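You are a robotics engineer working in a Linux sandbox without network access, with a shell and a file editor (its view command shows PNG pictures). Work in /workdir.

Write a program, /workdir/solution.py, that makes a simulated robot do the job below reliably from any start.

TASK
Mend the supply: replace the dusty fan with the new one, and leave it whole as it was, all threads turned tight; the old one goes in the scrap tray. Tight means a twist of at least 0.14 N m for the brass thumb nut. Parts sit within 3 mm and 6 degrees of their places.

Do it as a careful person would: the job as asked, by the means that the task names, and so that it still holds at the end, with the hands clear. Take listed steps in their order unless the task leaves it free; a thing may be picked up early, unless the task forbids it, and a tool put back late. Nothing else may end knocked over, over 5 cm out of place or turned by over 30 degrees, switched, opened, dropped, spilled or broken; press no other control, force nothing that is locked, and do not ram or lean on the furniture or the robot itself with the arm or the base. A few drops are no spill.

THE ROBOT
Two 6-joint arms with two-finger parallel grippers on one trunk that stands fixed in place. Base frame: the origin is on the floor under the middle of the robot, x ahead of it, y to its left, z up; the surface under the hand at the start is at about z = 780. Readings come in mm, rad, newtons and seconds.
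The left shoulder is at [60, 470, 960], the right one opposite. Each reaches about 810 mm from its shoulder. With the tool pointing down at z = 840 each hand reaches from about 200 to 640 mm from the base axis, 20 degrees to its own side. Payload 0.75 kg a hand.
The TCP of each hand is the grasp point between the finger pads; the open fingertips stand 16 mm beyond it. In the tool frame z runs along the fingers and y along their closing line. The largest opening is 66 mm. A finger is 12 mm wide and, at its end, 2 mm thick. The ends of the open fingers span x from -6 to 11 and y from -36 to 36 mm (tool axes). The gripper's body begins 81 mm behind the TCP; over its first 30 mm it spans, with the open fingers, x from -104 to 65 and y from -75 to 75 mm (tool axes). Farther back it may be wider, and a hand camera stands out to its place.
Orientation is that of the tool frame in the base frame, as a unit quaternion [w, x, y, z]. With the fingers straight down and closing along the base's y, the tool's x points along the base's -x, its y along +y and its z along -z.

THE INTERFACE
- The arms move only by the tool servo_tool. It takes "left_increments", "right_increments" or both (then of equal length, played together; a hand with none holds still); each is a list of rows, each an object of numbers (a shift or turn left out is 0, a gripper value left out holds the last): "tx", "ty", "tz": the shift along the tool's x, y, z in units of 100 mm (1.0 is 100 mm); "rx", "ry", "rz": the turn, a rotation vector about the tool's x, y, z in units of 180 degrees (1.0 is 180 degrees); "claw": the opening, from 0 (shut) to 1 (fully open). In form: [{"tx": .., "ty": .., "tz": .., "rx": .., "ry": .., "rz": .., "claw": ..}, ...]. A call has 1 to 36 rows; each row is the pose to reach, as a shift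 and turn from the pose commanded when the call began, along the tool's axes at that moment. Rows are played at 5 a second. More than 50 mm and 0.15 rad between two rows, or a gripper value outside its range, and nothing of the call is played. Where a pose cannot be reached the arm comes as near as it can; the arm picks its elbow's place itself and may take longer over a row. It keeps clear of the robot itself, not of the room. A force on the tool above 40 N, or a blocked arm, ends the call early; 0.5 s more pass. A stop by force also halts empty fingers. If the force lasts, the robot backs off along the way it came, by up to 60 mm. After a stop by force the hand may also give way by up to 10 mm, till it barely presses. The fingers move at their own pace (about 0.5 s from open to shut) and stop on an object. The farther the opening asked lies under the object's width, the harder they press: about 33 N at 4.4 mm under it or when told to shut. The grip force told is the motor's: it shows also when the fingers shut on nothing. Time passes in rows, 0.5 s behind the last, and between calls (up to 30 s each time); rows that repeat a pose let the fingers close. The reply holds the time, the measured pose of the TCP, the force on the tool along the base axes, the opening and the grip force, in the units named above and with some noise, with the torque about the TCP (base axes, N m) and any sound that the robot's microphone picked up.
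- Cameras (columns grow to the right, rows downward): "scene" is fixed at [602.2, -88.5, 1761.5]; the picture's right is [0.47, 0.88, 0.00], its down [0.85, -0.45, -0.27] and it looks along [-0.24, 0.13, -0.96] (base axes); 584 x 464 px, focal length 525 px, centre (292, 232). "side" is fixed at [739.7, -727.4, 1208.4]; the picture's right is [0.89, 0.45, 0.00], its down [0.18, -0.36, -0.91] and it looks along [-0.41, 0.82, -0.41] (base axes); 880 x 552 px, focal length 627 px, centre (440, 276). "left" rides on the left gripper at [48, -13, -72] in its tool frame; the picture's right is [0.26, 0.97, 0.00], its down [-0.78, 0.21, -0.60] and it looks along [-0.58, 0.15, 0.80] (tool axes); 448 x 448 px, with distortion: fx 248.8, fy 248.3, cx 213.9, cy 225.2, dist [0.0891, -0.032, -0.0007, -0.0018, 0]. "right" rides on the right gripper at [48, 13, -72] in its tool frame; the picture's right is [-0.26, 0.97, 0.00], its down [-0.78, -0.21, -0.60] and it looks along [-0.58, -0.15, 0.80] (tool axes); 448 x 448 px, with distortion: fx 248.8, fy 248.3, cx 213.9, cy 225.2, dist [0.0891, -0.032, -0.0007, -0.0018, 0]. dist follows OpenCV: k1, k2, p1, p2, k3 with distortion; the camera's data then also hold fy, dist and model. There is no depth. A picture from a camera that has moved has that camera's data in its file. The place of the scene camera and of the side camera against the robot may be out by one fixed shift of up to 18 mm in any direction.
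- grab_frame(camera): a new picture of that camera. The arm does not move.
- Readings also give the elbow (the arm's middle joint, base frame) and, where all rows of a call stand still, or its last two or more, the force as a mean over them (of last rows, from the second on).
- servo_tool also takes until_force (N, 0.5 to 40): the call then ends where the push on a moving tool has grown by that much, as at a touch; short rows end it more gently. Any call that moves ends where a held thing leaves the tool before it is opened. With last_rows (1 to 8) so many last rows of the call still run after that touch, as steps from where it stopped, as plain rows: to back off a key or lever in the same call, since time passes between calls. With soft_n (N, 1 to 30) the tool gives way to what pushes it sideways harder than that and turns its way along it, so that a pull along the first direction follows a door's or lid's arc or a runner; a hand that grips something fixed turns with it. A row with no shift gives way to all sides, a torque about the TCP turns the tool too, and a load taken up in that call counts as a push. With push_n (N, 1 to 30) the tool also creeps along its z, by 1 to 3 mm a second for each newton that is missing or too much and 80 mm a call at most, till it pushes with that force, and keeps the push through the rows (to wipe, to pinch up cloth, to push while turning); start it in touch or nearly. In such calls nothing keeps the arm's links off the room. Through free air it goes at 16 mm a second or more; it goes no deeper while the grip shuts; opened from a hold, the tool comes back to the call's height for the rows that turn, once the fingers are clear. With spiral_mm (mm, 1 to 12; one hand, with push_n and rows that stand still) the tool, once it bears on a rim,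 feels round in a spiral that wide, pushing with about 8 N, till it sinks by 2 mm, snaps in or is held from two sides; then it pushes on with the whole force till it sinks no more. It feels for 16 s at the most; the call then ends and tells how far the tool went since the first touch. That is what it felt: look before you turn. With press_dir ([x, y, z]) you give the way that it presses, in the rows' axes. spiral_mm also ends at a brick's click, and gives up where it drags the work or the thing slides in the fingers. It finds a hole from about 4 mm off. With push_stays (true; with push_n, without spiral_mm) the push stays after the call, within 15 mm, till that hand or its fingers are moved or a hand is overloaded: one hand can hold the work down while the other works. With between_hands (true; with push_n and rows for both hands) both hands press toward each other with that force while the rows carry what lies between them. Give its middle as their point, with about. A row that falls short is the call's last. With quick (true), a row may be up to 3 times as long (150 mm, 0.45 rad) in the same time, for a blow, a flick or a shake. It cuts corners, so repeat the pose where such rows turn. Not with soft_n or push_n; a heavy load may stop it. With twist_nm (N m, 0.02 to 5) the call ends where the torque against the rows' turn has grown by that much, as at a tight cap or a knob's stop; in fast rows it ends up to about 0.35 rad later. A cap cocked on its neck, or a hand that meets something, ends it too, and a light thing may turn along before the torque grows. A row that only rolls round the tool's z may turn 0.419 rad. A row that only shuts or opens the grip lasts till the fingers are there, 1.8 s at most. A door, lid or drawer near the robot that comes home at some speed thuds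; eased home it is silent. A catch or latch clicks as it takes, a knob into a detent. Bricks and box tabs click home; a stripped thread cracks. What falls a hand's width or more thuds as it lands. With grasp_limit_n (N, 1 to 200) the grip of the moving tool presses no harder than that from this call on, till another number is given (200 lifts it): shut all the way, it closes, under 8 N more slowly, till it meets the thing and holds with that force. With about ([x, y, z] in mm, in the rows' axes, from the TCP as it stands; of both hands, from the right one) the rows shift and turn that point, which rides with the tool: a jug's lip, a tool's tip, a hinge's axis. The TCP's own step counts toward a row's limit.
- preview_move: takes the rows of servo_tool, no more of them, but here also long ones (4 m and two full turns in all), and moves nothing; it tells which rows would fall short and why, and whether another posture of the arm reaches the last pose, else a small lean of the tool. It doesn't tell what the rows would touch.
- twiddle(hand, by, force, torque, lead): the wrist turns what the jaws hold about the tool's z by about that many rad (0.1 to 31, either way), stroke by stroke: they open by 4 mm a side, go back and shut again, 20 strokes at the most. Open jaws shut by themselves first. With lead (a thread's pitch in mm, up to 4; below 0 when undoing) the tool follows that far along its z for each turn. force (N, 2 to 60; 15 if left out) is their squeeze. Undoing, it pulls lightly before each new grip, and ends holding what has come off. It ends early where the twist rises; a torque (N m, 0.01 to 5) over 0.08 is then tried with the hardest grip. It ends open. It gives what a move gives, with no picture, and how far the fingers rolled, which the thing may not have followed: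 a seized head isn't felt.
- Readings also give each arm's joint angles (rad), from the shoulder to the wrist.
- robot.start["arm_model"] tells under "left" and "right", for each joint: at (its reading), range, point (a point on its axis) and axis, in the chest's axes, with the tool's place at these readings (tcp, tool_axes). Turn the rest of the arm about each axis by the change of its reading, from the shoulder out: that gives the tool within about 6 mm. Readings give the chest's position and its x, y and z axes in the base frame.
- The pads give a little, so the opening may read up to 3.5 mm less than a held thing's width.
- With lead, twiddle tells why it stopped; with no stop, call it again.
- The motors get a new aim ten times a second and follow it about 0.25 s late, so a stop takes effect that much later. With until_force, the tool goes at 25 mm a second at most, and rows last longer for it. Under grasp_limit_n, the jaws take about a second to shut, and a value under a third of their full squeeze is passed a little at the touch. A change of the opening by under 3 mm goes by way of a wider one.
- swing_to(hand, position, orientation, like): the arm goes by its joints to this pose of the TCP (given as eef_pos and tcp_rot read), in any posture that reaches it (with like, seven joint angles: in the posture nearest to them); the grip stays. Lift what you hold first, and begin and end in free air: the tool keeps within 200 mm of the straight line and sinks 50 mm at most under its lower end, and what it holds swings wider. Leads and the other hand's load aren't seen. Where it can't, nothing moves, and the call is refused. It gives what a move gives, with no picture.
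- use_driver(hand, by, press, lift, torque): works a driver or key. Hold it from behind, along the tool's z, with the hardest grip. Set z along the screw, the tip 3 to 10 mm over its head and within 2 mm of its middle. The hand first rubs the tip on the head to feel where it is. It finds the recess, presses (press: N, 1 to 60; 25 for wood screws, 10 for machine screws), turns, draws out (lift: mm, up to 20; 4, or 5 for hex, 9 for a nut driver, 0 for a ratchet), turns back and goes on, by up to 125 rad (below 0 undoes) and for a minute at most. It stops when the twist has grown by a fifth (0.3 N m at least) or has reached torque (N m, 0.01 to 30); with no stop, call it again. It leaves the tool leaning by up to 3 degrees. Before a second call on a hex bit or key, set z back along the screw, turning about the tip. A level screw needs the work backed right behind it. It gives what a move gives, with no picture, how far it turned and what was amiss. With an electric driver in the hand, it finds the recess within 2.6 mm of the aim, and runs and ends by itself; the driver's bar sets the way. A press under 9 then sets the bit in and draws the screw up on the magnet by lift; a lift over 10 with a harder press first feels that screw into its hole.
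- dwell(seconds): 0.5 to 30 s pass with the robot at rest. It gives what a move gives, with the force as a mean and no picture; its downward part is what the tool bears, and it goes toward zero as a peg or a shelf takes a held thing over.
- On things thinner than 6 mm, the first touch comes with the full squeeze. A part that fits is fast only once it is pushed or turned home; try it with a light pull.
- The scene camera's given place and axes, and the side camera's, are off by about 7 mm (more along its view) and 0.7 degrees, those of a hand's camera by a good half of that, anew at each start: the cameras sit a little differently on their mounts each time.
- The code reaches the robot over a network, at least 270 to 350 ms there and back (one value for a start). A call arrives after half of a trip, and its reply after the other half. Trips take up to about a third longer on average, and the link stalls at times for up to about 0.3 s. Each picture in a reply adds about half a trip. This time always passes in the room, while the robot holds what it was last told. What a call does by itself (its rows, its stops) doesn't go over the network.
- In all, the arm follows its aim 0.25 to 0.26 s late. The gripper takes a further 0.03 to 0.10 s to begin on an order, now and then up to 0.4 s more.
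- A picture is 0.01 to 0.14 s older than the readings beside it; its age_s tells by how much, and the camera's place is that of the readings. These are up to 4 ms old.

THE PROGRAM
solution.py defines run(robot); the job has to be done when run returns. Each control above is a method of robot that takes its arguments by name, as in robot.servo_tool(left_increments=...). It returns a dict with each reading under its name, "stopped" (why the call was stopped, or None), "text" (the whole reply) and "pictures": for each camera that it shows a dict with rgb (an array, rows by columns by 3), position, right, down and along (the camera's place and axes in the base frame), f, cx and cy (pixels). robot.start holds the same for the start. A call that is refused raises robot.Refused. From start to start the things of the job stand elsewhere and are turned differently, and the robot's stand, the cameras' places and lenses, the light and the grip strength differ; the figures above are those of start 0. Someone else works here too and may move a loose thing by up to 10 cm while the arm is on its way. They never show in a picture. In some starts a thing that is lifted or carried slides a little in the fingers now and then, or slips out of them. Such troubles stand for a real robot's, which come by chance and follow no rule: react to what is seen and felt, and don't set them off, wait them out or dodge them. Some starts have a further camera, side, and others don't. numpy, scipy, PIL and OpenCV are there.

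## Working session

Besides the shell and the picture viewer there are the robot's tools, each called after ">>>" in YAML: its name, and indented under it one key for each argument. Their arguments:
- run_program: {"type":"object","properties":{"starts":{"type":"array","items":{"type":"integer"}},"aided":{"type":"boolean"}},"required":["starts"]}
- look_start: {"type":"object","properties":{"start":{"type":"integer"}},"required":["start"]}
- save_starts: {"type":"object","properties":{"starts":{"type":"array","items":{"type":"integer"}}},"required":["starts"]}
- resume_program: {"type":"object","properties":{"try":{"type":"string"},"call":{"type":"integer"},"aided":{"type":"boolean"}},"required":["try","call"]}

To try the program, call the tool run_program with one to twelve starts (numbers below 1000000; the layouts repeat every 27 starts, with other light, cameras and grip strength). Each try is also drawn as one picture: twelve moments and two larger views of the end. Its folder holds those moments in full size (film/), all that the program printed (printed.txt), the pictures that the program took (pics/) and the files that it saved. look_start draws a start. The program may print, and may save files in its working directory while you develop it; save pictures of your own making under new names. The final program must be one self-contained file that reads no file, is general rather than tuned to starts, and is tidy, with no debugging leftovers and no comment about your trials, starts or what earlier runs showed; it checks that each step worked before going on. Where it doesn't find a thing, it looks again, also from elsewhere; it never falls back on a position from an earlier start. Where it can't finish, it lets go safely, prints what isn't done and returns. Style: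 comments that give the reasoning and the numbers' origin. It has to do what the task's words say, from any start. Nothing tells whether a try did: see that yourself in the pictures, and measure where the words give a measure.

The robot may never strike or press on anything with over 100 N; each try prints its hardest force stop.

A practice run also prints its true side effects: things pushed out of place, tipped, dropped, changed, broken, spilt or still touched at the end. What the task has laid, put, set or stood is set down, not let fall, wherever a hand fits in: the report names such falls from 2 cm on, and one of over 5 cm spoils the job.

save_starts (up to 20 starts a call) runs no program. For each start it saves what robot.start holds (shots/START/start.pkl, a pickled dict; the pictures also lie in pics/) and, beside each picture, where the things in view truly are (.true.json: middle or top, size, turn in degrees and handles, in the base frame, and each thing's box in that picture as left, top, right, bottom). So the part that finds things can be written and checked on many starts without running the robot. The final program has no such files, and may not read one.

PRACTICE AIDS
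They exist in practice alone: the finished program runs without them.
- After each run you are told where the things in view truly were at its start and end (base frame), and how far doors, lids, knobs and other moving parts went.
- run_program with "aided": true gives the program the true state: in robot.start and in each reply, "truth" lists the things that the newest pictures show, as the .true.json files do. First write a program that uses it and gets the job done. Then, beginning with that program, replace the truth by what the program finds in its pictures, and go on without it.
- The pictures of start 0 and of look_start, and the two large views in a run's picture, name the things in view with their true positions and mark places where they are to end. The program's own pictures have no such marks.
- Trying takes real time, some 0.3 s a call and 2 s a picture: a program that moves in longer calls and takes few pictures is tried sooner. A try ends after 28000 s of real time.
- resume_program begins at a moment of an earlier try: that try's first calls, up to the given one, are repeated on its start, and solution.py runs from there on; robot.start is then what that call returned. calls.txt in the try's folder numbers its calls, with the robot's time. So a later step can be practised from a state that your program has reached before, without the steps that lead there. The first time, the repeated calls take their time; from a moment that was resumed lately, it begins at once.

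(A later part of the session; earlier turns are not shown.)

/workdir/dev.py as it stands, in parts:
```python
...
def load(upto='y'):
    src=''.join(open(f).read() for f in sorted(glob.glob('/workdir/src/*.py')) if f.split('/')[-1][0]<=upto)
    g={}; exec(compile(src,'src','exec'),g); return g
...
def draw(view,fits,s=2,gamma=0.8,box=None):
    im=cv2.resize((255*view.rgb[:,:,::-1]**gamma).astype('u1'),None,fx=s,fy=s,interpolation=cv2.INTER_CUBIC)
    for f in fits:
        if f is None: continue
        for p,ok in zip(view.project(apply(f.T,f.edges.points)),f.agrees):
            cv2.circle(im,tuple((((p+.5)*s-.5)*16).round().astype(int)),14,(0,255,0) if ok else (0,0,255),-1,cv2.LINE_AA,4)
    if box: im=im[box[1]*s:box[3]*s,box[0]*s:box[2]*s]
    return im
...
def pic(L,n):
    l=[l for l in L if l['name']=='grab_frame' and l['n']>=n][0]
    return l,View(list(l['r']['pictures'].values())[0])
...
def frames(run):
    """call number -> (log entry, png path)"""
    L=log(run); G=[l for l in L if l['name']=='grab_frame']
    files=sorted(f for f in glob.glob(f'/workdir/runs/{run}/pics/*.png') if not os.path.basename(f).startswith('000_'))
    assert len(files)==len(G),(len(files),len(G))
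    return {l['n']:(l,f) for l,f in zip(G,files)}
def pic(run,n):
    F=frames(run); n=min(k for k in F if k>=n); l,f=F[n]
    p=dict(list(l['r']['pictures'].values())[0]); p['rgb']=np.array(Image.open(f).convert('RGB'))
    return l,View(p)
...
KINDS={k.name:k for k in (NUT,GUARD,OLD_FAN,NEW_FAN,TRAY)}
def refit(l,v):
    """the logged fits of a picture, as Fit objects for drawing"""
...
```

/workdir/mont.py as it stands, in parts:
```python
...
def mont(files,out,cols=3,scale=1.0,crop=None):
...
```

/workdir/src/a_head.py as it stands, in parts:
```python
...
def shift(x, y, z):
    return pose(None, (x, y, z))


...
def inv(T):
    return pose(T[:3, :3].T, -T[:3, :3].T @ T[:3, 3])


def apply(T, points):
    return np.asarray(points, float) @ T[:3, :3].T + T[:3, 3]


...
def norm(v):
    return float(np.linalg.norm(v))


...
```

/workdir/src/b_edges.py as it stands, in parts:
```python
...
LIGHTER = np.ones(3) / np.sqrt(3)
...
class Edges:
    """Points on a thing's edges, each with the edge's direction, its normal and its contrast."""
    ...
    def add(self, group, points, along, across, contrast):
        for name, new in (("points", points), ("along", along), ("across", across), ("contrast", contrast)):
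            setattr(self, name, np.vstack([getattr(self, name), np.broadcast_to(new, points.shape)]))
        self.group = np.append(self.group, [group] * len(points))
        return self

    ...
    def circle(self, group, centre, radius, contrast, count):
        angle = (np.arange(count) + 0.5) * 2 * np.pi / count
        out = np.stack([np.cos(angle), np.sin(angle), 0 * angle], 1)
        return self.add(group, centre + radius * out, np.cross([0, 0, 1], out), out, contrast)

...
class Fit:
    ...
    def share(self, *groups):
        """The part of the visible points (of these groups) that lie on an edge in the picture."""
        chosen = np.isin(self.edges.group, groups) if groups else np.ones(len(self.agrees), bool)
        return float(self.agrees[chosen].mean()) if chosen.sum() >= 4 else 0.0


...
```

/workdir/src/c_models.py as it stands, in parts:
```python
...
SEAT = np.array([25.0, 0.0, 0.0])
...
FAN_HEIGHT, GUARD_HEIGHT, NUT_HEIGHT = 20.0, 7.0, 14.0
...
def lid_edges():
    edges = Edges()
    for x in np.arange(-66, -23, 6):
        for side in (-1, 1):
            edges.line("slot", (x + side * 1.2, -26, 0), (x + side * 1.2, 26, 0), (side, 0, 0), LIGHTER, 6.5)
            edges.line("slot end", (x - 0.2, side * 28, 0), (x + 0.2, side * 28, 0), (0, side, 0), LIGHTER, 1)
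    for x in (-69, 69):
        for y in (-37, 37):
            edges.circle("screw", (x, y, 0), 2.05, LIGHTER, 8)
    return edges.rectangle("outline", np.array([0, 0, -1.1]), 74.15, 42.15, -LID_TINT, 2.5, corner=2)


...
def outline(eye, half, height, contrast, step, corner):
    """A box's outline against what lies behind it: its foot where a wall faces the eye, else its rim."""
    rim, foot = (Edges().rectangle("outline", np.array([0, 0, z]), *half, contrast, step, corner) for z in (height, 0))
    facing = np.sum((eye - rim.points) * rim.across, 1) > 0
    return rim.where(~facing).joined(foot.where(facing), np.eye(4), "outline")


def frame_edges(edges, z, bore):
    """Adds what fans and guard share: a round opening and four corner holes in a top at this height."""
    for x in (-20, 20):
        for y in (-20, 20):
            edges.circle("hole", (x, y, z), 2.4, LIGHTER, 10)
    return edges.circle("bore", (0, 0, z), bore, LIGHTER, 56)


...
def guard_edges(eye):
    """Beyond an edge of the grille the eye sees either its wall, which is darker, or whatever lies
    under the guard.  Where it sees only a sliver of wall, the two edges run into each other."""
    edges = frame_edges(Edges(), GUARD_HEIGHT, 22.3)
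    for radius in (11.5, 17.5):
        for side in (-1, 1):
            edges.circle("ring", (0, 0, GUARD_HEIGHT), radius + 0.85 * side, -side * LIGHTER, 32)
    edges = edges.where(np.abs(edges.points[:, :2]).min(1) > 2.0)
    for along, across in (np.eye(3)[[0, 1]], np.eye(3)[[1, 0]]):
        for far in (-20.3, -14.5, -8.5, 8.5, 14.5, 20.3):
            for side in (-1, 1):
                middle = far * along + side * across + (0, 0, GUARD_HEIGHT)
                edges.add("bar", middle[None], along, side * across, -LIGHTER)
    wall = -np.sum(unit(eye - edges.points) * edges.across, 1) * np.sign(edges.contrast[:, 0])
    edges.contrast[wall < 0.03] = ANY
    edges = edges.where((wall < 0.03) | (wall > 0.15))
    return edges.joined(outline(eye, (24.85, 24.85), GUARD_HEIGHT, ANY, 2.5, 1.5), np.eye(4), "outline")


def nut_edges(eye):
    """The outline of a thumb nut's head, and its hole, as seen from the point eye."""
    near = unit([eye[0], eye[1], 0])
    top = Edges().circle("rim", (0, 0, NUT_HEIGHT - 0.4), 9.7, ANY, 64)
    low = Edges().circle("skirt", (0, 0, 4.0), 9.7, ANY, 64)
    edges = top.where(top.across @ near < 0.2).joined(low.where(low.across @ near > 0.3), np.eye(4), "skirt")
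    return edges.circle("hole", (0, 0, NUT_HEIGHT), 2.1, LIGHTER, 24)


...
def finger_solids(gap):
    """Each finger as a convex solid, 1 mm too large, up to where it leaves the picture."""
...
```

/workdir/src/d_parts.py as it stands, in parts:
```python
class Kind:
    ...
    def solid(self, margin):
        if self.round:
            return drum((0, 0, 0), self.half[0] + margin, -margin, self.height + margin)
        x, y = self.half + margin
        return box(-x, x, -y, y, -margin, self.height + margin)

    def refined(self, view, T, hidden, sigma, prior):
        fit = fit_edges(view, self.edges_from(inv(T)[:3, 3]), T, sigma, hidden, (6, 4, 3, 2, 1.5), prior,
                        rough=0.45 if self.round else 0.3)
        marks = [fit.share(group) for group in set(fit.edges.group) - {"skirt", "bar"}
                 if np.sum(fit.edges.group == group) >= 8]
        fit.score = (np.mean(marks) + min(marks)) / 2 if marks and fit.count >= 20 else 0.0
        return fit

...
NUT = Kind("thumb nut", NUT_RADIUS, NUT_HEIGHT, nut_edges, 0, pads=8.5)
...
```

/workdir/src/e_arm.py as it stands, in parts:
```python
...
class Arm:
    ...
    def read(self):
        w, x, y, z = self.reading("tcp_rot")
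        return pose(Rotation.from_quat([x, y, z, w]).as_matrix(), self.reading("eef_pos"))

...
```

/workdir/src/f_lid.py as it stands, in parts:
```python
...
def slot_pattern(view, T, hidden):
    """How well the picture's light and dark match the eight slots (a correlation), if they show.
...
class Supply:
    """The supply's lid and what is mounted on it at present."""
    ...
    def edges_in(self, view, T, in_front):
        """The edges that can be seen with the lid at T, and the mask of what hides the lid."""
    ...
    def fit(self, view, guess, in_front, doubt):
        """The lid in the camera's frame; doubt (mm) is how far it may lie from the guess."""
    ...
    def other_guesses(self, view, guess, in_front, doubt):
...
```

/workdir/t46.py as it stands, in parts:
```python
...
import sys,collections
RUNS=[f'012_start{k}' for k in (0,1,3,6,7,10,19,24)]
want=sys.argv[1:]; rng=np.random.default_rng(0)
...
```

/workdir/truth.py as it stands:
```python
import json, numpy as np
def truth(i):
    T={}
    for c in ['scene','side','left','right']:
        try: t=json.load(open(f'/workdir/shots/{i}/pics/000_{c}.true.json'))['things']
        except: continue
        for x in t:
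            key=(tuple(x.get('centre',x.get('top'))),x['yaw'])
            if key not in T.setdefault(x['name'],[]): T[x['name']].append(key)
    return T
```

```bash
cd /workdir && python3 - <<'EOF'
p='src/c_models.py'; s=open(p).read()
s=s.replace('edges.circle("ring", (0, 0, GUARD_HEIGHT), radius + 0.85 * side','edges.circle("ring", (0, 0, GUARD_HEIGHT - 0.3), radius + 0.7 * side')
s=s.replace('middle = far * along + side * across + (0, 0, GUARD_HEIGHT)','middle = far * along + 0.85 * side * across + (0, 0, GUARD_HEIGHT - 0.3)')
s=s.replace('edges.circle("hole", (x, y, z), 2.4, LIGHTER, 10)','edges.circle("hole", (x, y, z), 2.5, LIGHTER, 10)')
open(p,'w').write(s)
EOF
python3 t46.py 'held guard' guard | grep -v groups;  python3 t46.py 'held new fan' 'new fan' 'dusty fan' 'held dusty fan' | sort -s -k1,2 | cut -c1-170 | grep -v groups
```

```text
held guard 0 42 old [0.15 0.27] new [0.73 0.78 0.86] searched 13 worst 543 [0.83, 0.98, 0.63, 0.83, 0.91] d [ 0.4  1.4  2.5 -0.5  0.3 -0.1]
guard 0 26 old [0.76 0.89] new [0.86 0.91 0.93] searched 0 worst 295 [1.0, 0.92, 1.0, 0.92, 0.81] d [ 0.  -0.  -0.   0.1  0.1 -0.1]
held guard 1 4 old [0.25 0.51] new [0.75 0.76 0.78] searched 1 worst 176 [0.56, 0.93, 0.92, 0.93, 0.65] d [ 0.  -0.2  0.5  0.3  0.1 -0.1]
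guard 1 1 old [0.85 0.85] new [0.84 0.84 0.84] searched 0 worst 190 [0.94, 0.93, 1.0, 0.87, 0.78] d [-0.  -0.1 -0.1  0.2  0.2  0. ]
held guard 3 30 old [0.18 0.69] new [0.77 0.85 0.92] searched 1 worst 447 [1.0, 0.98, 0.67, 0.9, 0.99] d [ 0.  -0.  -0.   0.2  0.1  0. ]
guard 3 6 old [0.82 0.96] new [0.93 0.94 0.97] searched 0 worst 196 [1.0, 1.0, 1.0, 0.89, 1.0] d [-0.   0.1 -0.1  0.5  0.  -0. ]
held guard 6 34 old [0.19 0.67] new [0.71 0.82 0.88] searched 1 worst 418 [0.95, 0.95, 0.7, 0.62, 0.94] d [-0.   0.1 -0.1  0.1  0.   0. ]
guard 6 25 old [0.76 0.91] new [0.81 0.87 0.95] searched 0 worst 381 [1.0, 0.86, 1.0, 0.72, 0.96] d [-0.   0.1 -0.1  0.2 -0.  -0. ]
held guard 7 28 old [0.17 0.76] new [0.72 0.86 0.89] searched 3 worst 164 [0.9, 1.0, 0.57, 0.97, 0.98] d [-0.   0.  -0.   0.3  0.1  0. ]
guard 7 14 old [0.87 0.93] new [0.91 0.93 0.96] searched 0 worst 424 [1.0, 1.0, 1.0, 0.86, 1.0] d [-0.   0.   0.   0.3 -0.2 -0. ]
held guard 10 16 old [0.18 0.7 ] new [0.75 0.79 0.82] searched 1 worst 136 [0.89, 1.0, 0.61, 0.97, 0.95] d [ 0.   0.1 -0.1  0.1 -0.2 -0.1]
guard 10 7 old [0.9  0.92] new [0.88 0.9  0.92] searched 0 worst 297 [0.89, 1.0, 0.97, 0.93, 0.83] d [ 0.   0.1 -0.  -0.1 -0.1 -0.1]
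held guard 19 13 old [0.25 0.69] new [0.77 0.8  0.88] searched 0 worst 374 [0.95, 0.98, 0.66, 0.95, 0.91] d [ 0.  -0.  -0.   0.3 -0.1 -0.1]
guard 19 7 old [0.83 0.89] new [0.88 0.88 0.91] searched 0 worst 171 [0.94, 1.0, 1.0, 0.82, 0.95] d [-0.  -0.   0.1  0.2 -0.  -0.1]
held guard 24 15 old [0.13 0.75] new [0.82 0.85 0.92] searched 1 worst 392 [0.89, 1.0, 0.72, 0.97, 1.0] d [ 0.   0.1 -0.1  0.2 -0.1  0. ]
guard 24 6 old [0.88 0.97] new [0.95 0.96 0.97] searched 0 worst 354 [1.0, 1.0, 1.0, 0.95, 0.94] d [ 0.   0.1 -0.1  0.2 -0.1  0. ]
dusty fan 0 1 old [1. 1.] new [1. 1. 1.] searched 0 worst 195 [1.0, 1.0, 1.0, 1.0] d [ 0.   0.1  0.   0.3 -0.   0. ]
dusty fan 1 1 old [0.98 0.98] new [0.96 0.96 0.96] searched 0 worst 236 [1.0, 1.0, 0.93, 1.0] d [-0.1  0.1  0.   0.5  0.2 -0. ]
dusty fan 3 7 old [0.9  0.96] new [0.77 0.85 0.96] searched 0 worst 234 [0.98, 0.85, 1.0, 0.66] d [-0. -0. -0.  0. -0.  0.]
dusty fan 6 9 old [0.87 0.95] new [0.88 0.88 0.93] searched 1 worst 201 [1.0, 1.0, 0.93, 0.82] d [ 0.  -0.  -0.  -0.2 -0.   0. ]
dusty fan 7 7 old [0.88 0.91] new [0.91 0.91 0.93] searched 0 worst 231 [1.0, 1.0, 0.93, 0.87] d [-0.  0. -0.  0. -0.  0.]
dusty fan 10 1 old [0.73 0.73] new [0.73 0.73 0.73] searched 0 worst 194 [1.0, 1.0, 0.57, 1.0] d [ 0.  -0.2  0.2 -0.8 -0.2 -0.1]
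dusty fan 19 8 old [0.91 0.95] new [0.81 0.87 0.94] searched 0 worst 212 [1.0, 1.0, 0.93, 0.71] d [ 0.  -0.  -0.  -0.1 -0.  -0. ]
dusty fan 24 15 old [0.86 0.95] new [0.84 0.88 0.95] searched 0 worst 233 [1.0, 1.0, 0.82, 0.78] d [ 0.  -0.  -0.  -0.1  0.   0. ]
held dusty fan 0 5 old [0.66 0.8 ] new [0.71 0.73 0.83] searched 1 worst 166 [1.0, 0.57, 0.93, 0.89] d [ 0.  -0.  -0.  -0.3 -0.1  0.1]
held dusty fan 1 5 old [0.67 0.75] new [0.7  0.71 0.75] searched 1 worst 207 [0.98, 0.57, 0.86, 0.88] d [ 0.  -0.1 -0.1 -0.1 -0.   0. ]
held dusty fan 3 6 old [0.65 0.79] new [0.75 0.75 0.87] searched 0 worst 209 [0.95, 0.65, 0.89, 0.91] d [-0.   0.2 -0.2  0.2 -0.  -0. ]
held dusty fan 6 6 old [0.38 0.82] new [0.71 0.76 0.83] searched 1 worst 168 [1.0, 0.6, 0.89, 0.78] d [-0.   0.2 -0.2  0.2 -0.   0. ]
held dusty fan 7 6 old [0.66 0.8 ] new [0.74 0.78 0.82] searched 0 worst 193 [1.0, 0.62, 0.89, 0.88] d [-0.   0.1 -0.1  0.1 -0.  -0. ]
held dusty fan 10 5 old [0.71 0.84] new [0.72 0.75 0.82] searched 0 worst 166 [0.95, 0.6, 1.0, 0.82] d [ 0.   0.1 -0.1  0.1 -0.1  0. ]
held dusty fan 19 6 old [0.7  0.76] new [0.75 0.75 0.79] searched 0 worst 180 [0.98, 0.62, 0.89, 0.96] d [ 0.   0.  -0.   0.   0.   0.1]
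held dusty fan 24 8 old [0.71 0.86] new [0.76 0.81 0.88] searched 0 worst 163 [1.0, 0.64, 0.96, 0.95] d [ 0.   0.1 -0.1  0.2  0.   0. ]
held new fan 0 18 old [0.72 0.76] new [0.78 0.79 0.87] searched 0 worst 282 [0.93, 0.68, 0.96, 0.98] d [-0.  -0.1 -0.1 -0.1  0.  -0. ]
held new fan 1 52 old [0.25 0.75] new [0.66 0.73 0.89] searched 6 worst 603 [0.93, 0.49, 0.96, 0.98] d [-0.  -0.1 -0.1 -0.1  0.1 -0. ]
held new fan 3 20 old [0.69 0.81] new [0.66 0.74 0.78] searched 2 worst 362 [0.93, 0.65, 1.0, 0.54] d [-0.   0.  -0.1 -0.1  0.   0. ]
held new fan 6 27 old [0.22 0.74] new [0.64 0.76 0.85] searched 1 worst 301 [0.94, 0.62, 1.0, 0.52] d [ 0.  -0.1 -0.1 -0.1  0.  -0. ]
held new fan 7 14 old [0.7  0.83] new [0.65 0.68 0.76] searched 3 worst 344 [0.91, 0.78, 1.0, 0.51] d [-0.   0.1 -0.1 -0.   0.1 -0. ]
held new fan 10 20 old [0.71 0.79] new [0.73 0.73 0.79] searched 1 worst 290 [0.77, 0.67, 0.89, 0.81] d [ 0.   0.1 -0.1  0.2 -0.1 -0.1]
held new fan 19 17 old [0.7  0.83] new [0.72 0.74 0.81] searched 1 worst 337 [0.95, 0.8, 1.0, 0.61] d [ 0.   0.  -0.1 -0.  -0.   0.1]
held new fan 24 10 old [0.62 0.78] new [0.69 0.69 0.75] searched 2 worst 343 [0.87, 0.74, 1.0, 0.58] d [ 0.   0.1 -0.1  0.2 -0.  -0.1]
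new fan 0 13 old [0.88 0.92] new [0.82 0.82 0.87] searched 1 worst 248 [0.89, 1.0, 1.0, 0.73] d [-0.1 -0.1 -0.1  0.1  0.1  0. ]
new fan 1 31 old [0.8  0.84] new [0.76 0.81 0.88] searched 0 worst 489 [0.89, 0.68, 1.0, 0.82] d [-0.  -0.2 -0.1 -0.2  0.  -0. ]
new fan 3 12 old [0.84 0.89] new [0.82 0.83 0.93] searched 0 worst 320 [0.89, 0.93, 1.0, 0.75] d [-0.   0.1 -0.1  0.   0.  -0. ]
new fan 6 14 old [0.86 0.91] new [0.81 0.82 0.86] searched 0 worst 246 [0.82, 1.0, 0.93, 0.75] d [ 0.  -0.1 -0.1  0.  -0.   0. ]
new fan 7 18 old [0.86 0.92] new [0.82 0.85 0.9 ] searched 0 worst 270 [0.88, 1.0, 0.96, 0.75] d [-0.   0.  -0.1 -0.   0.1  0. ]
new fan 10 13 old [0.73 0.86] new [0.73 0.74 0.83] searched 0 worst 242 [0.91, 0.95, 0.82, 0.63] d [ 0.   0.  -0.1  0.1 -0.   0. ]
new fan 19 18 old [0.86 0.89] new [0.81 0.81 0.82] searched 0 worst 298 [0.84, 1.0, 0.96, 0.73] d [ 0.   0.  -0.1 -0.1 -0.1 -0. ]
new fan 24 13 old [0.88 0.93] new [0.85 0.86 0.94] searched 0 worst 276 [0.86, 0.8, 0.96, 0.97] d [ 0.   0.2 -0.1  0.1 -0.   0. ]
```

```bash
cd /workdir && python3 - <<'EOF'
p='src/c_models.py'; s=open(p).read()
s=s.replace('edges.circle("hole", (x, y, z), 2.5','edges.circle("holes", (x, y, z), 2.5').replace('edges.circle("bore", (0, 0, z)','edges.circle("holes", (0, 0, z)')
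s=s.replace('edges.circle("ring"','edges.circle("grille"').replace('edges.add("bar"','edges.add("grille"')
s=s.replace('Edges().circle("rim"','Edges().circle("outline"').replace('Edges().circle("skirt"','Edges().circle("outline"').replace('np.eye(4), "skirt")','np.eye(4), "outline")').replace('edges.circle("hole", (0, 0, NUT','edges.circle("holes", (0, 0, NUT')
open(p,'w').write(s)
p='src/d_parts.py'; s=open(p).read()
s=s.replace('''        marks = [fit.share(group) for group in set(fit.edges.group) - {"skirt", "bar"}
                 if np.sum(fit.edges.group == group) >= 8]''','''        marks = [fit.share(group) for group in set(fit.edges.group) if np.sum(fit.edges.group == group) >= 8]''')
open(p,'w').write(s)
EOF
cat > t49.py <<'EOF'
# best lid pose for every logged lid picture, with the marks of its rivals
from dev import *
import sys,time
RUNS=[f'012_start{k}' for k in map(int,sys.argv[2:])]
out=[]
def marks(S,v,fit,front):
    hidden=S.edges_in(v,fit.T,front)[1]
    return [(round(fit.share(*g),2),int(np.isin(fit.edges.group,g).sum())) for g in (("slot",),("outline","screw","slot end"),("top",))]+[slot_pattern(v,fit.T,hidden)]
for run in RUNS:
    prev=None
    for n,(l,_) in sorted(frames(run).items()):
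        fs=[f for f in l.get('fits',[]) if f['kind']=='lid']
        if not fs: continue
        f=fs[0]
        if f['score']>0.93 and n%4: continue
        l,v=pic(run,n)
        S=Supply(np.eye(4)); S.parts=[KINDS[p] for p in f['parts']]; S.nuts=f['nuts']
        front=[apply(f['mount'],s) for s in finger_solids(f['gap'])]+([apply(f['mount']@f['hold'],KINDS[f['held']].solid(1.5))] if f['held'] else [])
        gs=[f['T']@shift(dx,0,0) for dx in (0,-6,6)]
        if prev is not None: gs.append(inv(v.given)@prev)
        fits=[S.refined(v,T,front,(6,4,3,2,1.5)) for T in gs]
        best=max(fits,key=lambda x:x.score)
        if best.score<0.88:
            fits+=[S.refined(v,T,front,(6,4,3,2,1.5)) for T in S.other_guesses(v,best.T,front,12)]
            best=max(fits,key=lambda x:x.score)
        rivals=[x for x in fits if norm((inv(best.T)@x.T@shift(*SEAT))[:3,3]-SEAT)>2.5]
        rival=max(rivals,key=lambda x:x.score,default=None)
        prev=v.given@best.T
        out.append(dict(run=run,n=n,f=f,T=best.T,score=best.score,marks=marks(S,v,best,front),spread=best.spread,rival=rival and (rival.score,marks(S,v,rival,front),(inv(best.T)@rival.T@shift(*SEAT))[:3,3]-SEAT),off=(inv(best.T)@f['T']@shift(*SEAT))[:3,3]-SEAT))
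pickle.dump(out,open(sys.argv[1],'wb')); print(len(out))
EOF
export OMP_NUM_THREADS=1 OPENBLAS_NUM_THREADS=1; time (python3 t49.py lidA.pkl 0 1 3 6 & python3 t49.py lidB.pkl 7 10 19 24; wait)
```

```text
255
376
real	1m20.169s
user	2m10.501s
sys	0m1.201s
```

```bash
cd /workdir && python3 - <<'EOF'
from dev import *
D=pickle.load(open('lidA.pkl','rb'))+pickle.load(open('lidB.pkl','rb'))
s=np.array([d['score'] for d in D]); print('best score pct',np.percentile(s,[0,1,5,25,50]))
r=np.array([d['rival'][0] if d['rival'] else 0 for d in D]); print('rival pct',np.percentile(r,[50,75,95,99,100])); print('margin',np.percentile(s-r,[0,1,5,25]))
def fm(m): return ' '.join(f'{a:.2f}/{b}' for a,b in m[:3])+(' p%.2f'%m[3] if m[3] is not None else ' p-')
print('logged wrong')
for d in D:
    if norm(d['off'])>1.5: print(d['run'][9:],d['n'],d['f']['held'],f"{d['f']['score']:.2f}->{d['score']:.2f}",d['off'].round(1),fm(d['marks']))
print('small margins / low')
for d in sorted(D,key=lambda d:d['score']-(d['rival'][0] if d['rival'] else 0))[:14]:
    print(d['run'][9:],d['n'],d['f']['held'],f"{d['score']:.2f}",fm(d['marks']),'| rival',f"{d['rival'][0]:.2f}",fm(d['rival'][1]),d['rival'][2].round(1))
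for d in sorted(D,key=lambda d:d['score'])[:10]:
    print(d['run'][9:],d['n'],d['f']['held'],d['f']['parts'],f"{d['score']:.2f}",fm(d['marks']))
EOF
```

```text
best score pct [0.68 0.7  0.75 0.89 0.92]
rival pct [0.66 0.74 0.8  0.83 0.85]
margin [0.   0.01 0.05 0.16]
logged wrong
0 319 guard 0.74->0.89 [ 1.6 -0.   4.6] 1.00/96 0.64/102 0.93/30 p0.98
0 321 guard 0.74->0.91 [1.7 0.  4.5] 1.00/87 0.65/107 1.00/22 p0.98
0 323 guard 0.75->0.88 [-3.5  0.  -8.9] 1.00/90 0.63/108 0.90/31 p0.98
0 325 guard 0.76->0.90 [-4.3  0.  -9.2] 1.00/83 0.64/107 0.97/30 p0.97
0 327 guard 0.75->0.89 [ -7.6   0.2 -16.6] 1.00/75 0.66/109 0.93/30 p0.98
0 329 guard 0.74->0.84 [-4.1  0.  -8.5] 1.00/70 0.67/104 0.71/34 p0.98
0 331 guard 0.78->0.90 [-4.6 -0.1 -9.5] 1.00/76 0.64/104 1.00/19 p0.98
0 333 guard 0.78->0.91 [ -4.9  -0.1 -10.1] 1.00/76 0.65/105 1.00/19 p0.98
0 335 guard 0.80->0.91 [-4.9 -0.1 -9.9] 1.00/75 0.65/106 1.00/19 p0.98
0 347 guard 0.82->0.76 [-6.9 -0.1 15.9] 0.98/83 0.72/101 0.47/19 p0.86
0 388 guard 0.72->0.87 [1.8 0.2 5.4] 1.00/79 0.67/129 0.84/32 p0.98
0 390 guard 0.82->0.78 [-1.9  0.1 10.8] 1.00/89 0.74/100 0.42/19 p0.97
0 392 guard 0.72->0.88 [1.5 0.1 5.3] 1.00/78 0.64/112 0.89/27 p0.98
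0 396 guard 0.75->0.91 [ -3.9  -0.1 -10.1] 1.00/84 0.68/105 1.00/21 p0.97
0 398 guard 0.87->0.90 [-2.5 -0.  -5.2] 1.00/79 0.64/97 1.00/19 p0.97
0 400 guard 0.87->0.91 [-2.6 -0.  -5.3] 1.00/83 0.66/97 1.00/19 p0.97
0 404 guard 0.97->0.92 [1.7 0.1 4.8] 1.00/74 0.70/109 1.00/19 p0.98
0 406 guard 0.73->0.87 [1.9 0.  5.2] 1.00/86 0.65/107 0.84/32 p0.97
0 408 guard 0.97->0.91 [1.7 0.1 4.9] 1.00/81 0.67/105 1.00/19 p0.98
0 410 guard 0.77->0.90 [ -3.8  -0.1 -10. ] 1.00/79 0.64/106 1.00/19 p0.97
0 412 guard 0.75->0.88 [1.2 0.  2.6] 1.00/76 0.68/115 0.87/31 p0.97
0 414 guard 0.73->0.87 [-4.1  0.  -9.1] 1.00/74 0.64/112 0.87/30 p0.97
0 418 guard 0.90->0.91 [3.1 0.6 6.7] 1.00/86 0.66/98 1.00/19 p0.97
0 457 guard 0.73->0.86 [ 1.  -0.   2.8] 1.00/85 0.76/123 0.71/31 p0.97
0 465 guard 0.73->0.87 [ 2.  -0.1  5.1] 1.00/94 0.63/100 0.88/32 p0.97
0 469 guard 0.74->0.90 [-3.7  0.1 -9.2] 1.00/86 0.64/101 1.00/19 p0.97
0 471 guard 0.82->0.90 [-4.6  0.1 -9.2] 1.00/88 0.64/88 1.00/19 p0.97
0 473 guard 0.87->0.90 [-2.5  0.1 -5. ] 1.00/84 0.63/87 1.00/19 p0.97
0 479 guard 0.74->0.91 [-3.2  0.1 -8.4] 1.00/80 0.65/104 1.00/22 p0.97
0 481 guard 0.74->0.86 [ 2.1 -0.1  4.8] 1.00/77 0.68/101 0.80/30 p0.97
0 485 guard 0.76->0.90 [-4.4  0.  -9.3] 1.00/82 0.68/107 0.95/20 p0.97
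0 487 guard 0.77->0.88 [-4.   0.1 -8.3] 1.00/89 0.62/92 0.95/19 p0.97
0 524 guard 0.97->0.91 [2.1 0.  5.3] 1.00/80 0.66/102 1.00/19 p0.97
0 526 guard 0.79->0.91 [-0.6 -0.1 13.4] 1.00/85 0.66/102 1.00/19 p0.97
0 528 guard 0.72->0.86 [ 1.8 -0.1  5.8] 1.00/86 0.65/110 0.81/32 p0.97
0 530 guard 0.82->0.91 [-1.1  0.1 13.3] 1.00/85 0.65/100 1.00/19 p0.97
0 533 guard 0.76->0.90 [-2.1  0.1 13.8] 1.00/77 0.62/106 1.00/20 p0.97
0 535 guard 0.72->0.86 [1.7 0.  6.1] 1.00/75 0.59/111 0.89/27 p0.97
0 537 guard 0.74->0.91 [-3.8  0.1 -9.8] 1.00/88 0.65/100 1.00/19 p0.97
0 539 guard 0.74->0.90 [-4.7  0.  -9.6] 1.00/80 0.62/93 1.00/19 p0.97
0 541 guard 0.78->0.89 [ -4.9   0.  -10. ] 1.00/80 0.61/90 1.00/19 p0.97
0 543 guard 0.74->0.90 [ -9.5   0.  -18.8] 1.00/80 0.63/92 1.00/19 p0.97
0 545 guard 0.76->0.91 [ -9.9   0.1 -18.2] 1.00/80 0.65/92 1.00/19 p0.97
3 180 guard 0.95->0.91 [ 1.7 -0.1  4.9] 1.00/95 0.66/114 1.00/19 p0.99
3 182 guard 0.77->0.88 [ 1.8 -0.2  5.1] 1.00/96 0.66/128 0.88/24 p0.99
3 325 new fan 0.82->0.72 [-1.6  0.1 -5.4] 1.00/64 0.88/136 0.00/18 p0.99
3 387 guard 0.87->0.72 [ 1.5 -0.3  4.2] 1.00/96 0.67/131 0.24/21 p0.99
3 389 guard 0.90->0.86 [ -6.3   0.6 -14.4] 1.00/86 0.66/123 0.79/19 p1.00
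3 391 guard 0.90->0.83 [ -5.9   0.2 -13. ] 1.00/82 0.68/117 0.63/19 p0.99
3 393 guard 0.90->0.84 [ -6.    0.2 -13.1] 1.00/83 0.68/117 0.68/19 p0.99
3 395 guard 0.90->0.86 [ -5.6   0.1 -12.4] 1.00/88 0.66/117 0.79/19 p0.99
3 397 guard 0.90->0.85 [ -5.9   0.2 -12.8] 0.98/84 0.69/117 0.74/19 p0.99
3 399 guard 0.90->0.84 [ -6.1   0.2 -13.2] 0.99/81 0.69/118 0.68/19 p0.99
3 401 guard 0.90->0.85 [ -6.    0.1 -12.8] 0.98/82 0.69/115 0.74/19 p0.99
3 403 guard 0.90->0.84 [ -6.1   0.1 -13. ] 1.00/84 0.67/115 0.68/22 p0.99
3 405 guard 0.89->0.84 [ -4.9   0.1 -11. ] 1.00/88 0.65/117 0.74/19 p0.99
3 407 guard 0.89->0.85 [ -5.3   0.1 -11.6] 1.00/84 0.66/116 0.74/19 p0.99
3 409 guard 0.90->0.85 [ -6.2   0.2 -13.4] 0.98/83 0.68/119 0.74/19 p0.99
3 411 guard 0.90->0.85 [ -6.    0.2 -13.1] 0.99/83 0.69/119 0.74/19 p0.99
3 413 guard 0.90->0.80 [ -6.    0.2 -13.2] 1.00/81 0.68/117 0.53/19 p0.99
3 415 guard 0.90->0.86 [ -6.1   0.2 -13.4] 1.00/82 0.68/117 0.79/19 p0.99
3 417 guard 0.90->0.91 [ -6.    0.2 -13.2] 1.00/82 0.69/118 0.95/19 p0.99
3 419 guard 0.89->0.85 [ -5.9   0.3 -13.1] 1.00/84 0.68/120 0.74/19 p0.99
3 423 guard 0.82->0.81 [-1.4  0.1 -3.2] 1.00/90 0.86/111 0.39/36 p0.98
3 425 guard 0.83->0.84 [-1.4  0.1 -3.1] 1.00/88 0.87/113 0.51/35 p0.98
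3 427 guard 0.84->0.84 [-1.1  0.1 -2.6] 1.00/92 0.86/111 0.51/37 p0.98
3 450 None 0.83->0.91 [-0.4  1.4 -1.5] 1.00/103 0.73/129 0.90/230 p0.98
6 143 guard 0.84->0.89 [ 0.7 -0.1  2. ] 1.00/91 0.72/123 0.83/30 p0.99
6 299 None 0.83->0.83 [-0.4  1.4 -1.2] 0.93/55 0.61/84 0.81/168 p0.98
6 390 guard 0.78->0.82 [-0.5 -0.1 -3.8] 1.00/128 0.79/125 0.52/58 p0.97
6 393 guard 0.77->0.86 [-0.7 -0.1 -4.2] 1.00/128 0.82/118 0.67/36 p0.97
6 395 guard 0.74->0.93 [-0.8 -0.1 -4. ] 1.00/124 0.80/100 0.95/19 p0.97
6 398 guard 0.75->0.94 [-1.5 -0.2 -7.3] 1.00/122 0.81/98 1.00/19 p0.97
6 400 guard 0.74->0.93 [-2.  -0.3 -9.5] 1.00/123 0.77/87 1.00/19 p0.97
6 402 guard 0.74->0.93 [-2.  -0.3 -9.6] 1.00/123 0.76/86 1.00/19 p0.97
6 404 guard 0.72->0.92 [ -2.3  -0.4 -10.7] 1.00/119 0.73/85 1.00/19 p0.97
6 406 guard 0.78->0.93 [ -2.3  -0.4 -11. ] 1.00/121 0.75/85 1.00/19 p0.97
6 408 guard 0.80->0.93 [ -2.5  -0.4 -11.5] 1.00/118 0.75/83 1.00/19 p0.97
6 410 guard 0.73->0.92 [ -2.5  -0.4 -11.7] 1.00/117 0.72/82 1.00/19 p0.97
6 412 guard 0.99->0.90 [-1.  -0.2 -5.2] 1.00/114 0.70/74 0.93/27 p0.97
6 416 guard 0.75->0.93 [-1.6 -0.1 -7.8] 1.00/122 0.75/92 1.00/19 p0.96
6 418 guard 0.87->0.90 [-1.9 -0.2 -8.8] 1.00/111 0.71/70 0.95/19 p0.95
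6 420 guard 0.79->0.93 [-2.3 -0.1 -9.5] 1.00/120 0.78/89 1.00/19 p0.95
6 422 guard 0.77->0.93 [-2.  -0.1 -8.3] 1.00/121 0.75/89 1.00/19 p0.95
6 425 guard 0.76->0.92 [-1.4 -0.  -6. ] 1.00/120 0.74/111 1.00/19 p0.96
6 463 guard 0.82->0.87 [ 1.3 -1.5  5.7] 1.00/78 0.75/133 0.73/37 p0.99
6 500 guard 0.95->0.83 [-0.1 -1.5  0.3] 1.00/62 1.00/138 0.33/39 p0.99
6 507 guard 0.74->0.83 [-3.2 -0.4  8.3] 0.98/84 0.67/129 0.84/19 p0.82
6 509 guard 0.74->0.85 [ 2.3 -0.1  6.2] 1.00/102 0.69/116 0.74/34 p0.99
6 513 guard 0.74->0.87 [ 2.2 -0.1  5.8] 1.00/95 0.69/112 0.81/21 p0.99
6 515 guard 0.76->0.90 [ 0.6 -0.   1.8] 1.00/93 0.67/115 0.96/23 p0.99
6 558 guard 0.83->0.84 [ 1.3 -1.6  5.7] 1.00/81 0.74/138 0.65/34 p0.99
6 560 guard 0.74->0.90 [ 2.  -0.2  5.5] 1.00/93 0.75/130 0.87/23 p0.99
6 565 guard 0.74->0.92 [ 2.4 -0.1  6.1] 1.00/95 0.69/113 1.00/19 p0.99
6 567 guard 0.78->0.89 [ 0.5 -0.   1.4] 1.00/92 0.72/122 0.83/30 p0.99
6 569 guard 0.70->0.90 [ 1.2 -0.1  3. ] 1.00/94 0.70/117 0.89/19 p0.99
7 371 guard 0.70->0.76 [-3.6  0.5 -9.3] 1.00/73 0.66/128 0.42/19 p0.97
7 373 guard 0.89->0.75 [ -5.1   0.5 -12.1] 1.00/82 0.61/126 0.42/19 p0.97
7 375 guard 0.77->0.70 [-2.9  0.2 -6.6] 1.00/90 0.77/127 0.05/19 p0.97
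7 377 guard 0.85->0.82 [ -6.1   0.3 -13. ] 1.00/85 0.55/125 0.74/19 p0.98
7 379 guard 0.75->0.70 [ -5.5   0.3 -11.9] 1.00/85 0.58/125 0.26/19 p0.98
7 381 guard 0.86->0.78 [ -5.5   0.2 -11.9] 1.00/85 0.58/126 0.58/19 p0.98
7 383 guard 0.83->0.81 [ -5.7   0.3 -12.4] 1.00/86 0.58/126 0.68/19 p0.98
7 385 guard 0.85->0.82 [ -5.7   0.3 -12.5] 1.00/86 0.61/125 0.68/19 p0.97
7 387 guard 0.80->0.73 [  0.3   0.3 -13.4] 1.00/81 0.59/123 0.38/24 p0.98
7 389 guard 0.91->0.69 [-1.5  0.  -3.4] 1.00/87 0.58/123 0.21/19 p0.97
7 395 guard 0.88->0.78 [ -4.2   0.2 -10.2] 1.00/88 0.63/127 0.53/19 p0.98
7 397 guard 0.83->0.73 [-1.   0.  -2.5] 1.00/99 0.63/129 0.32/34 p0.97
7 399 guard 0.84->0.73 [-1.9 -0.  -4.9] 1.00/93 0.84/128 0.10/30 p0.97
7 401 guard 0.87->0.71 [-2.2  0.1 -5.6] 1.00/90 0.85/127 0.00/19 p0.98
7 437 guard 0.88->0.80 [ -5.8   0.1 -14.2] 1.00/82 0.65/132 0.59/34 p0.97
7 440 guard 0.87->0.75 [ -4.5   0.4 -11.1] 1.00/78 0.67/129 0.37/19 p0.97
7 446 guard 0.81->0.71 [ 1.4 -0.4  3.9] 1.00/102 0.62/130 0.23/30 p0.97
7 448 guard 0.83->0.70 [-2.   0.3 -5.1] 1.00/84 0.81/127 0.00/19 p0.98
7 450 guard 0.80->0.68 [-1.9  0.2 -4.7] 1.00/96 0.75/118 0.00/19 p0.97
7 452 guard 0.80->0.70 [-1.9  0.2 -4.8] 1.00/100 0.75/122 0.08/25 p0.98
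7 454 guard 0.76->0.68 [-1.9  0.2 -4.8] 1.00/99 0.73/119 0.00/19 p0.97
7 456 guard 0.80->0.75 [ -4.7   0.4 -10.8] 1.00/89 0.57/118 0.47/19 p0.97
10 260 new fan 0.72->0.91 [ 0.3 -0.2  1.6] 1.00/125 0.73/102 0.71/14 p0.99
10 313 guard 0.80->0.78 [-0.2 -1.  -1.2] 1.00/128 0.89/117 0.24/45 p0.98
10 332 guard 0.81->0.90 [ 1.7 -0.3  7.7] 1.00/113 0.94/93 0.68/19 p0.99
10 334 guard 0.83->0.94 [ 0.9 -0.3  4.9] 1.00/106 0.98/65 0.79/19 p0.99
10 340 guard 0.84->0.89 [ 0.8 -0.3  4. ] 1.00/89 0.97/71 0.58/19 p0.99
19 361 guard 0.80->0.85 [  2.1   0.4 -18.3] 1.00/125 0.73/94 0.68/19 p0.98
19 364 guard 0.99->0.90 [-2.9  0.1 -8.5] 1.00/114 0.72/80 0.43/7 p0.98
19 368 guard 0.81->0.83 [-2.2 -0.2 -9.4] 1.00/116 0.61/84 0.74/19 p0.98
19 370 guard 0.82->0.83 [-2.3 -0.3 -9.6] 1.00/116 0.62/84 0.74/19 p0.98
24 378 guard 0.76->0.76 [ 0.6 -1.7  2.8] 1.00/126 0.77/133 0.28/32 p0.99
small margins / low
7 401 guard 0.71 1.00/90 0.85/127 0.00/19 p0.98 | rival 0.71 1.00/91 0.64/127 0.21/19 p0.98 [ 1.3 -0.   3.5]
7 395 guard 0.78 1.00/88 0.63/127 0.53/19 p0.98 | rival 0.78 1.00/79 0.67/126 0.47/19 p0.98 [ 2.5 -0.3  6.1]
24 392 guard 0.78 1.00/114 0.98/100 0.16/19 p0.99 | rival 0.78 0.99/117 0.50/103 0.63/19 p0.99 [-1.4  0.8 -5.4]
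7 389 guard 0.69 1.00/87 0.58/123 0.21/19 p0.97 | rival 0.69 1.00/90 0.77/124 0.00/19 p0.98 [-1.5  0.  -3.4]
7 446 guard 0.71 1.00/102 0.62/130 0.23/30 p0.97 | rival 0.70 1.00/94 0.81/129 0.03/30 p0.97 [ 1.4 -0.2  3.9]
7 393 guard 0.72 1.00/103 0.83/127 0.10/30 p0.97 | rival 0.72 1.00/106 0.65/127 0.26/31 p0.97 [-1.4  0.  -3.7]
24 378 guard 0.76 1.00/126 0.77/133 0.28/32 p0.99 | rival 0.75 1.00/124 0.91/140 0.10/30 p0.99 [ 0.6 -0.3  2.8]
7 379 guard 0.70 1.00/85 0.58/125 0.26/19 p0.98 | rival 0.69 1.00/93 0.79/126 0.00/19 p0.97 [-2.6  0.1 -5.7]
3 387 guard 0.72 1.00/96 0.67/131 0.24/21 p0.99 | rival 0.71 1.00/90 0.85/130 0.00/19 p0.99 [ 1.4 -0.2  4.2]
3 413 guard 0.80 1.00/81 0.68/117 0.53/19 p0.99 | rival 0.79 1.00/86 0.68/120 0.47/19 p1.00 [-1.5  0.1 -3.2]
0 329 guard 0.84 1.00/70 0.67/104 0.71/34 p0.98 | rival 0.82 0.94/63 0.99/88 0.39/31 p0.98 [2.6 0.  4. ]
7 375 guard 0.70 1.00/90 0.77/127 0.05/19 p0.97 | rival 0.68 1.00/84 0.59/126 0.16/19 p0.98 [ 1.5 -0.1  3.6]
0 347 guard 0.76 0.98/83 0.72/101 0.47/19 p0.86 | rival 0.74 1.00/86 0.92/93 0.05/19 p0.97 [-3.4 -0.   7.9]
6 507 guard 0.83 0.98/84 0.67/129 0.84/19 p0.82 | rival 0.81 1.00/92 0.97/120 0.26/19 p0.99 [-3.2 -0.3  8.4]
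7 454 guard ['new fan'] 0.68 1.00/99 0.73/119 0.00/19 p0.97
7 450 guard ['new fan'] 0.68 1.00/96 0.75/118 0.00/19 p0.97
7 460 guard ['new fan'] 0.68 1.00/81 0.75/110 0.00/19 p0.98
7 389 guard ['new fan'] 0.69 1.00/87 0.58/123 0.21/19 p0.97
7 458 guard ['new fan'] 0.69 1.00/83 0.79/110 0.00/19 p0.98
7 448 guard ['new fan'] 0.70 1.00/84 0.81/127 0.00/19 p0.98
7 375 guard ['new fan'] 0.70 1.00/90 0.77/127 0.05/19 p0.97
7 452 guard ['new fan'] 0.70 1.00/100 0.75/122 0.08/25 p0.98
7 379 guard ['new fan'] 0.70 1.00/85 0.58/125 0.26/19 p0.98
7 463 guard ['new fan'] 0.71 1.00/82 0.79/107 0.05/19 p0.98
```

```bash
cd /workdir && python3 - <<'EOF'
from dev import *
ims=[]
for run,n in [('012_start0',404),('012_start6',412),('012_start7',389),('012_start3',391),('012_start6',500),('012_start19',364)]:
    l,v=pic(run,n); ims.append(draw(v,[x for x,f in zip(refit(l,v),l['fits']) if f['kind']=='lid'],s=2,gamma=.7,box=(50,0,400,300)))
mont.mont(ims,'/workdir/v/m.png',3,1)
EOF
```

```text
(no output)
```

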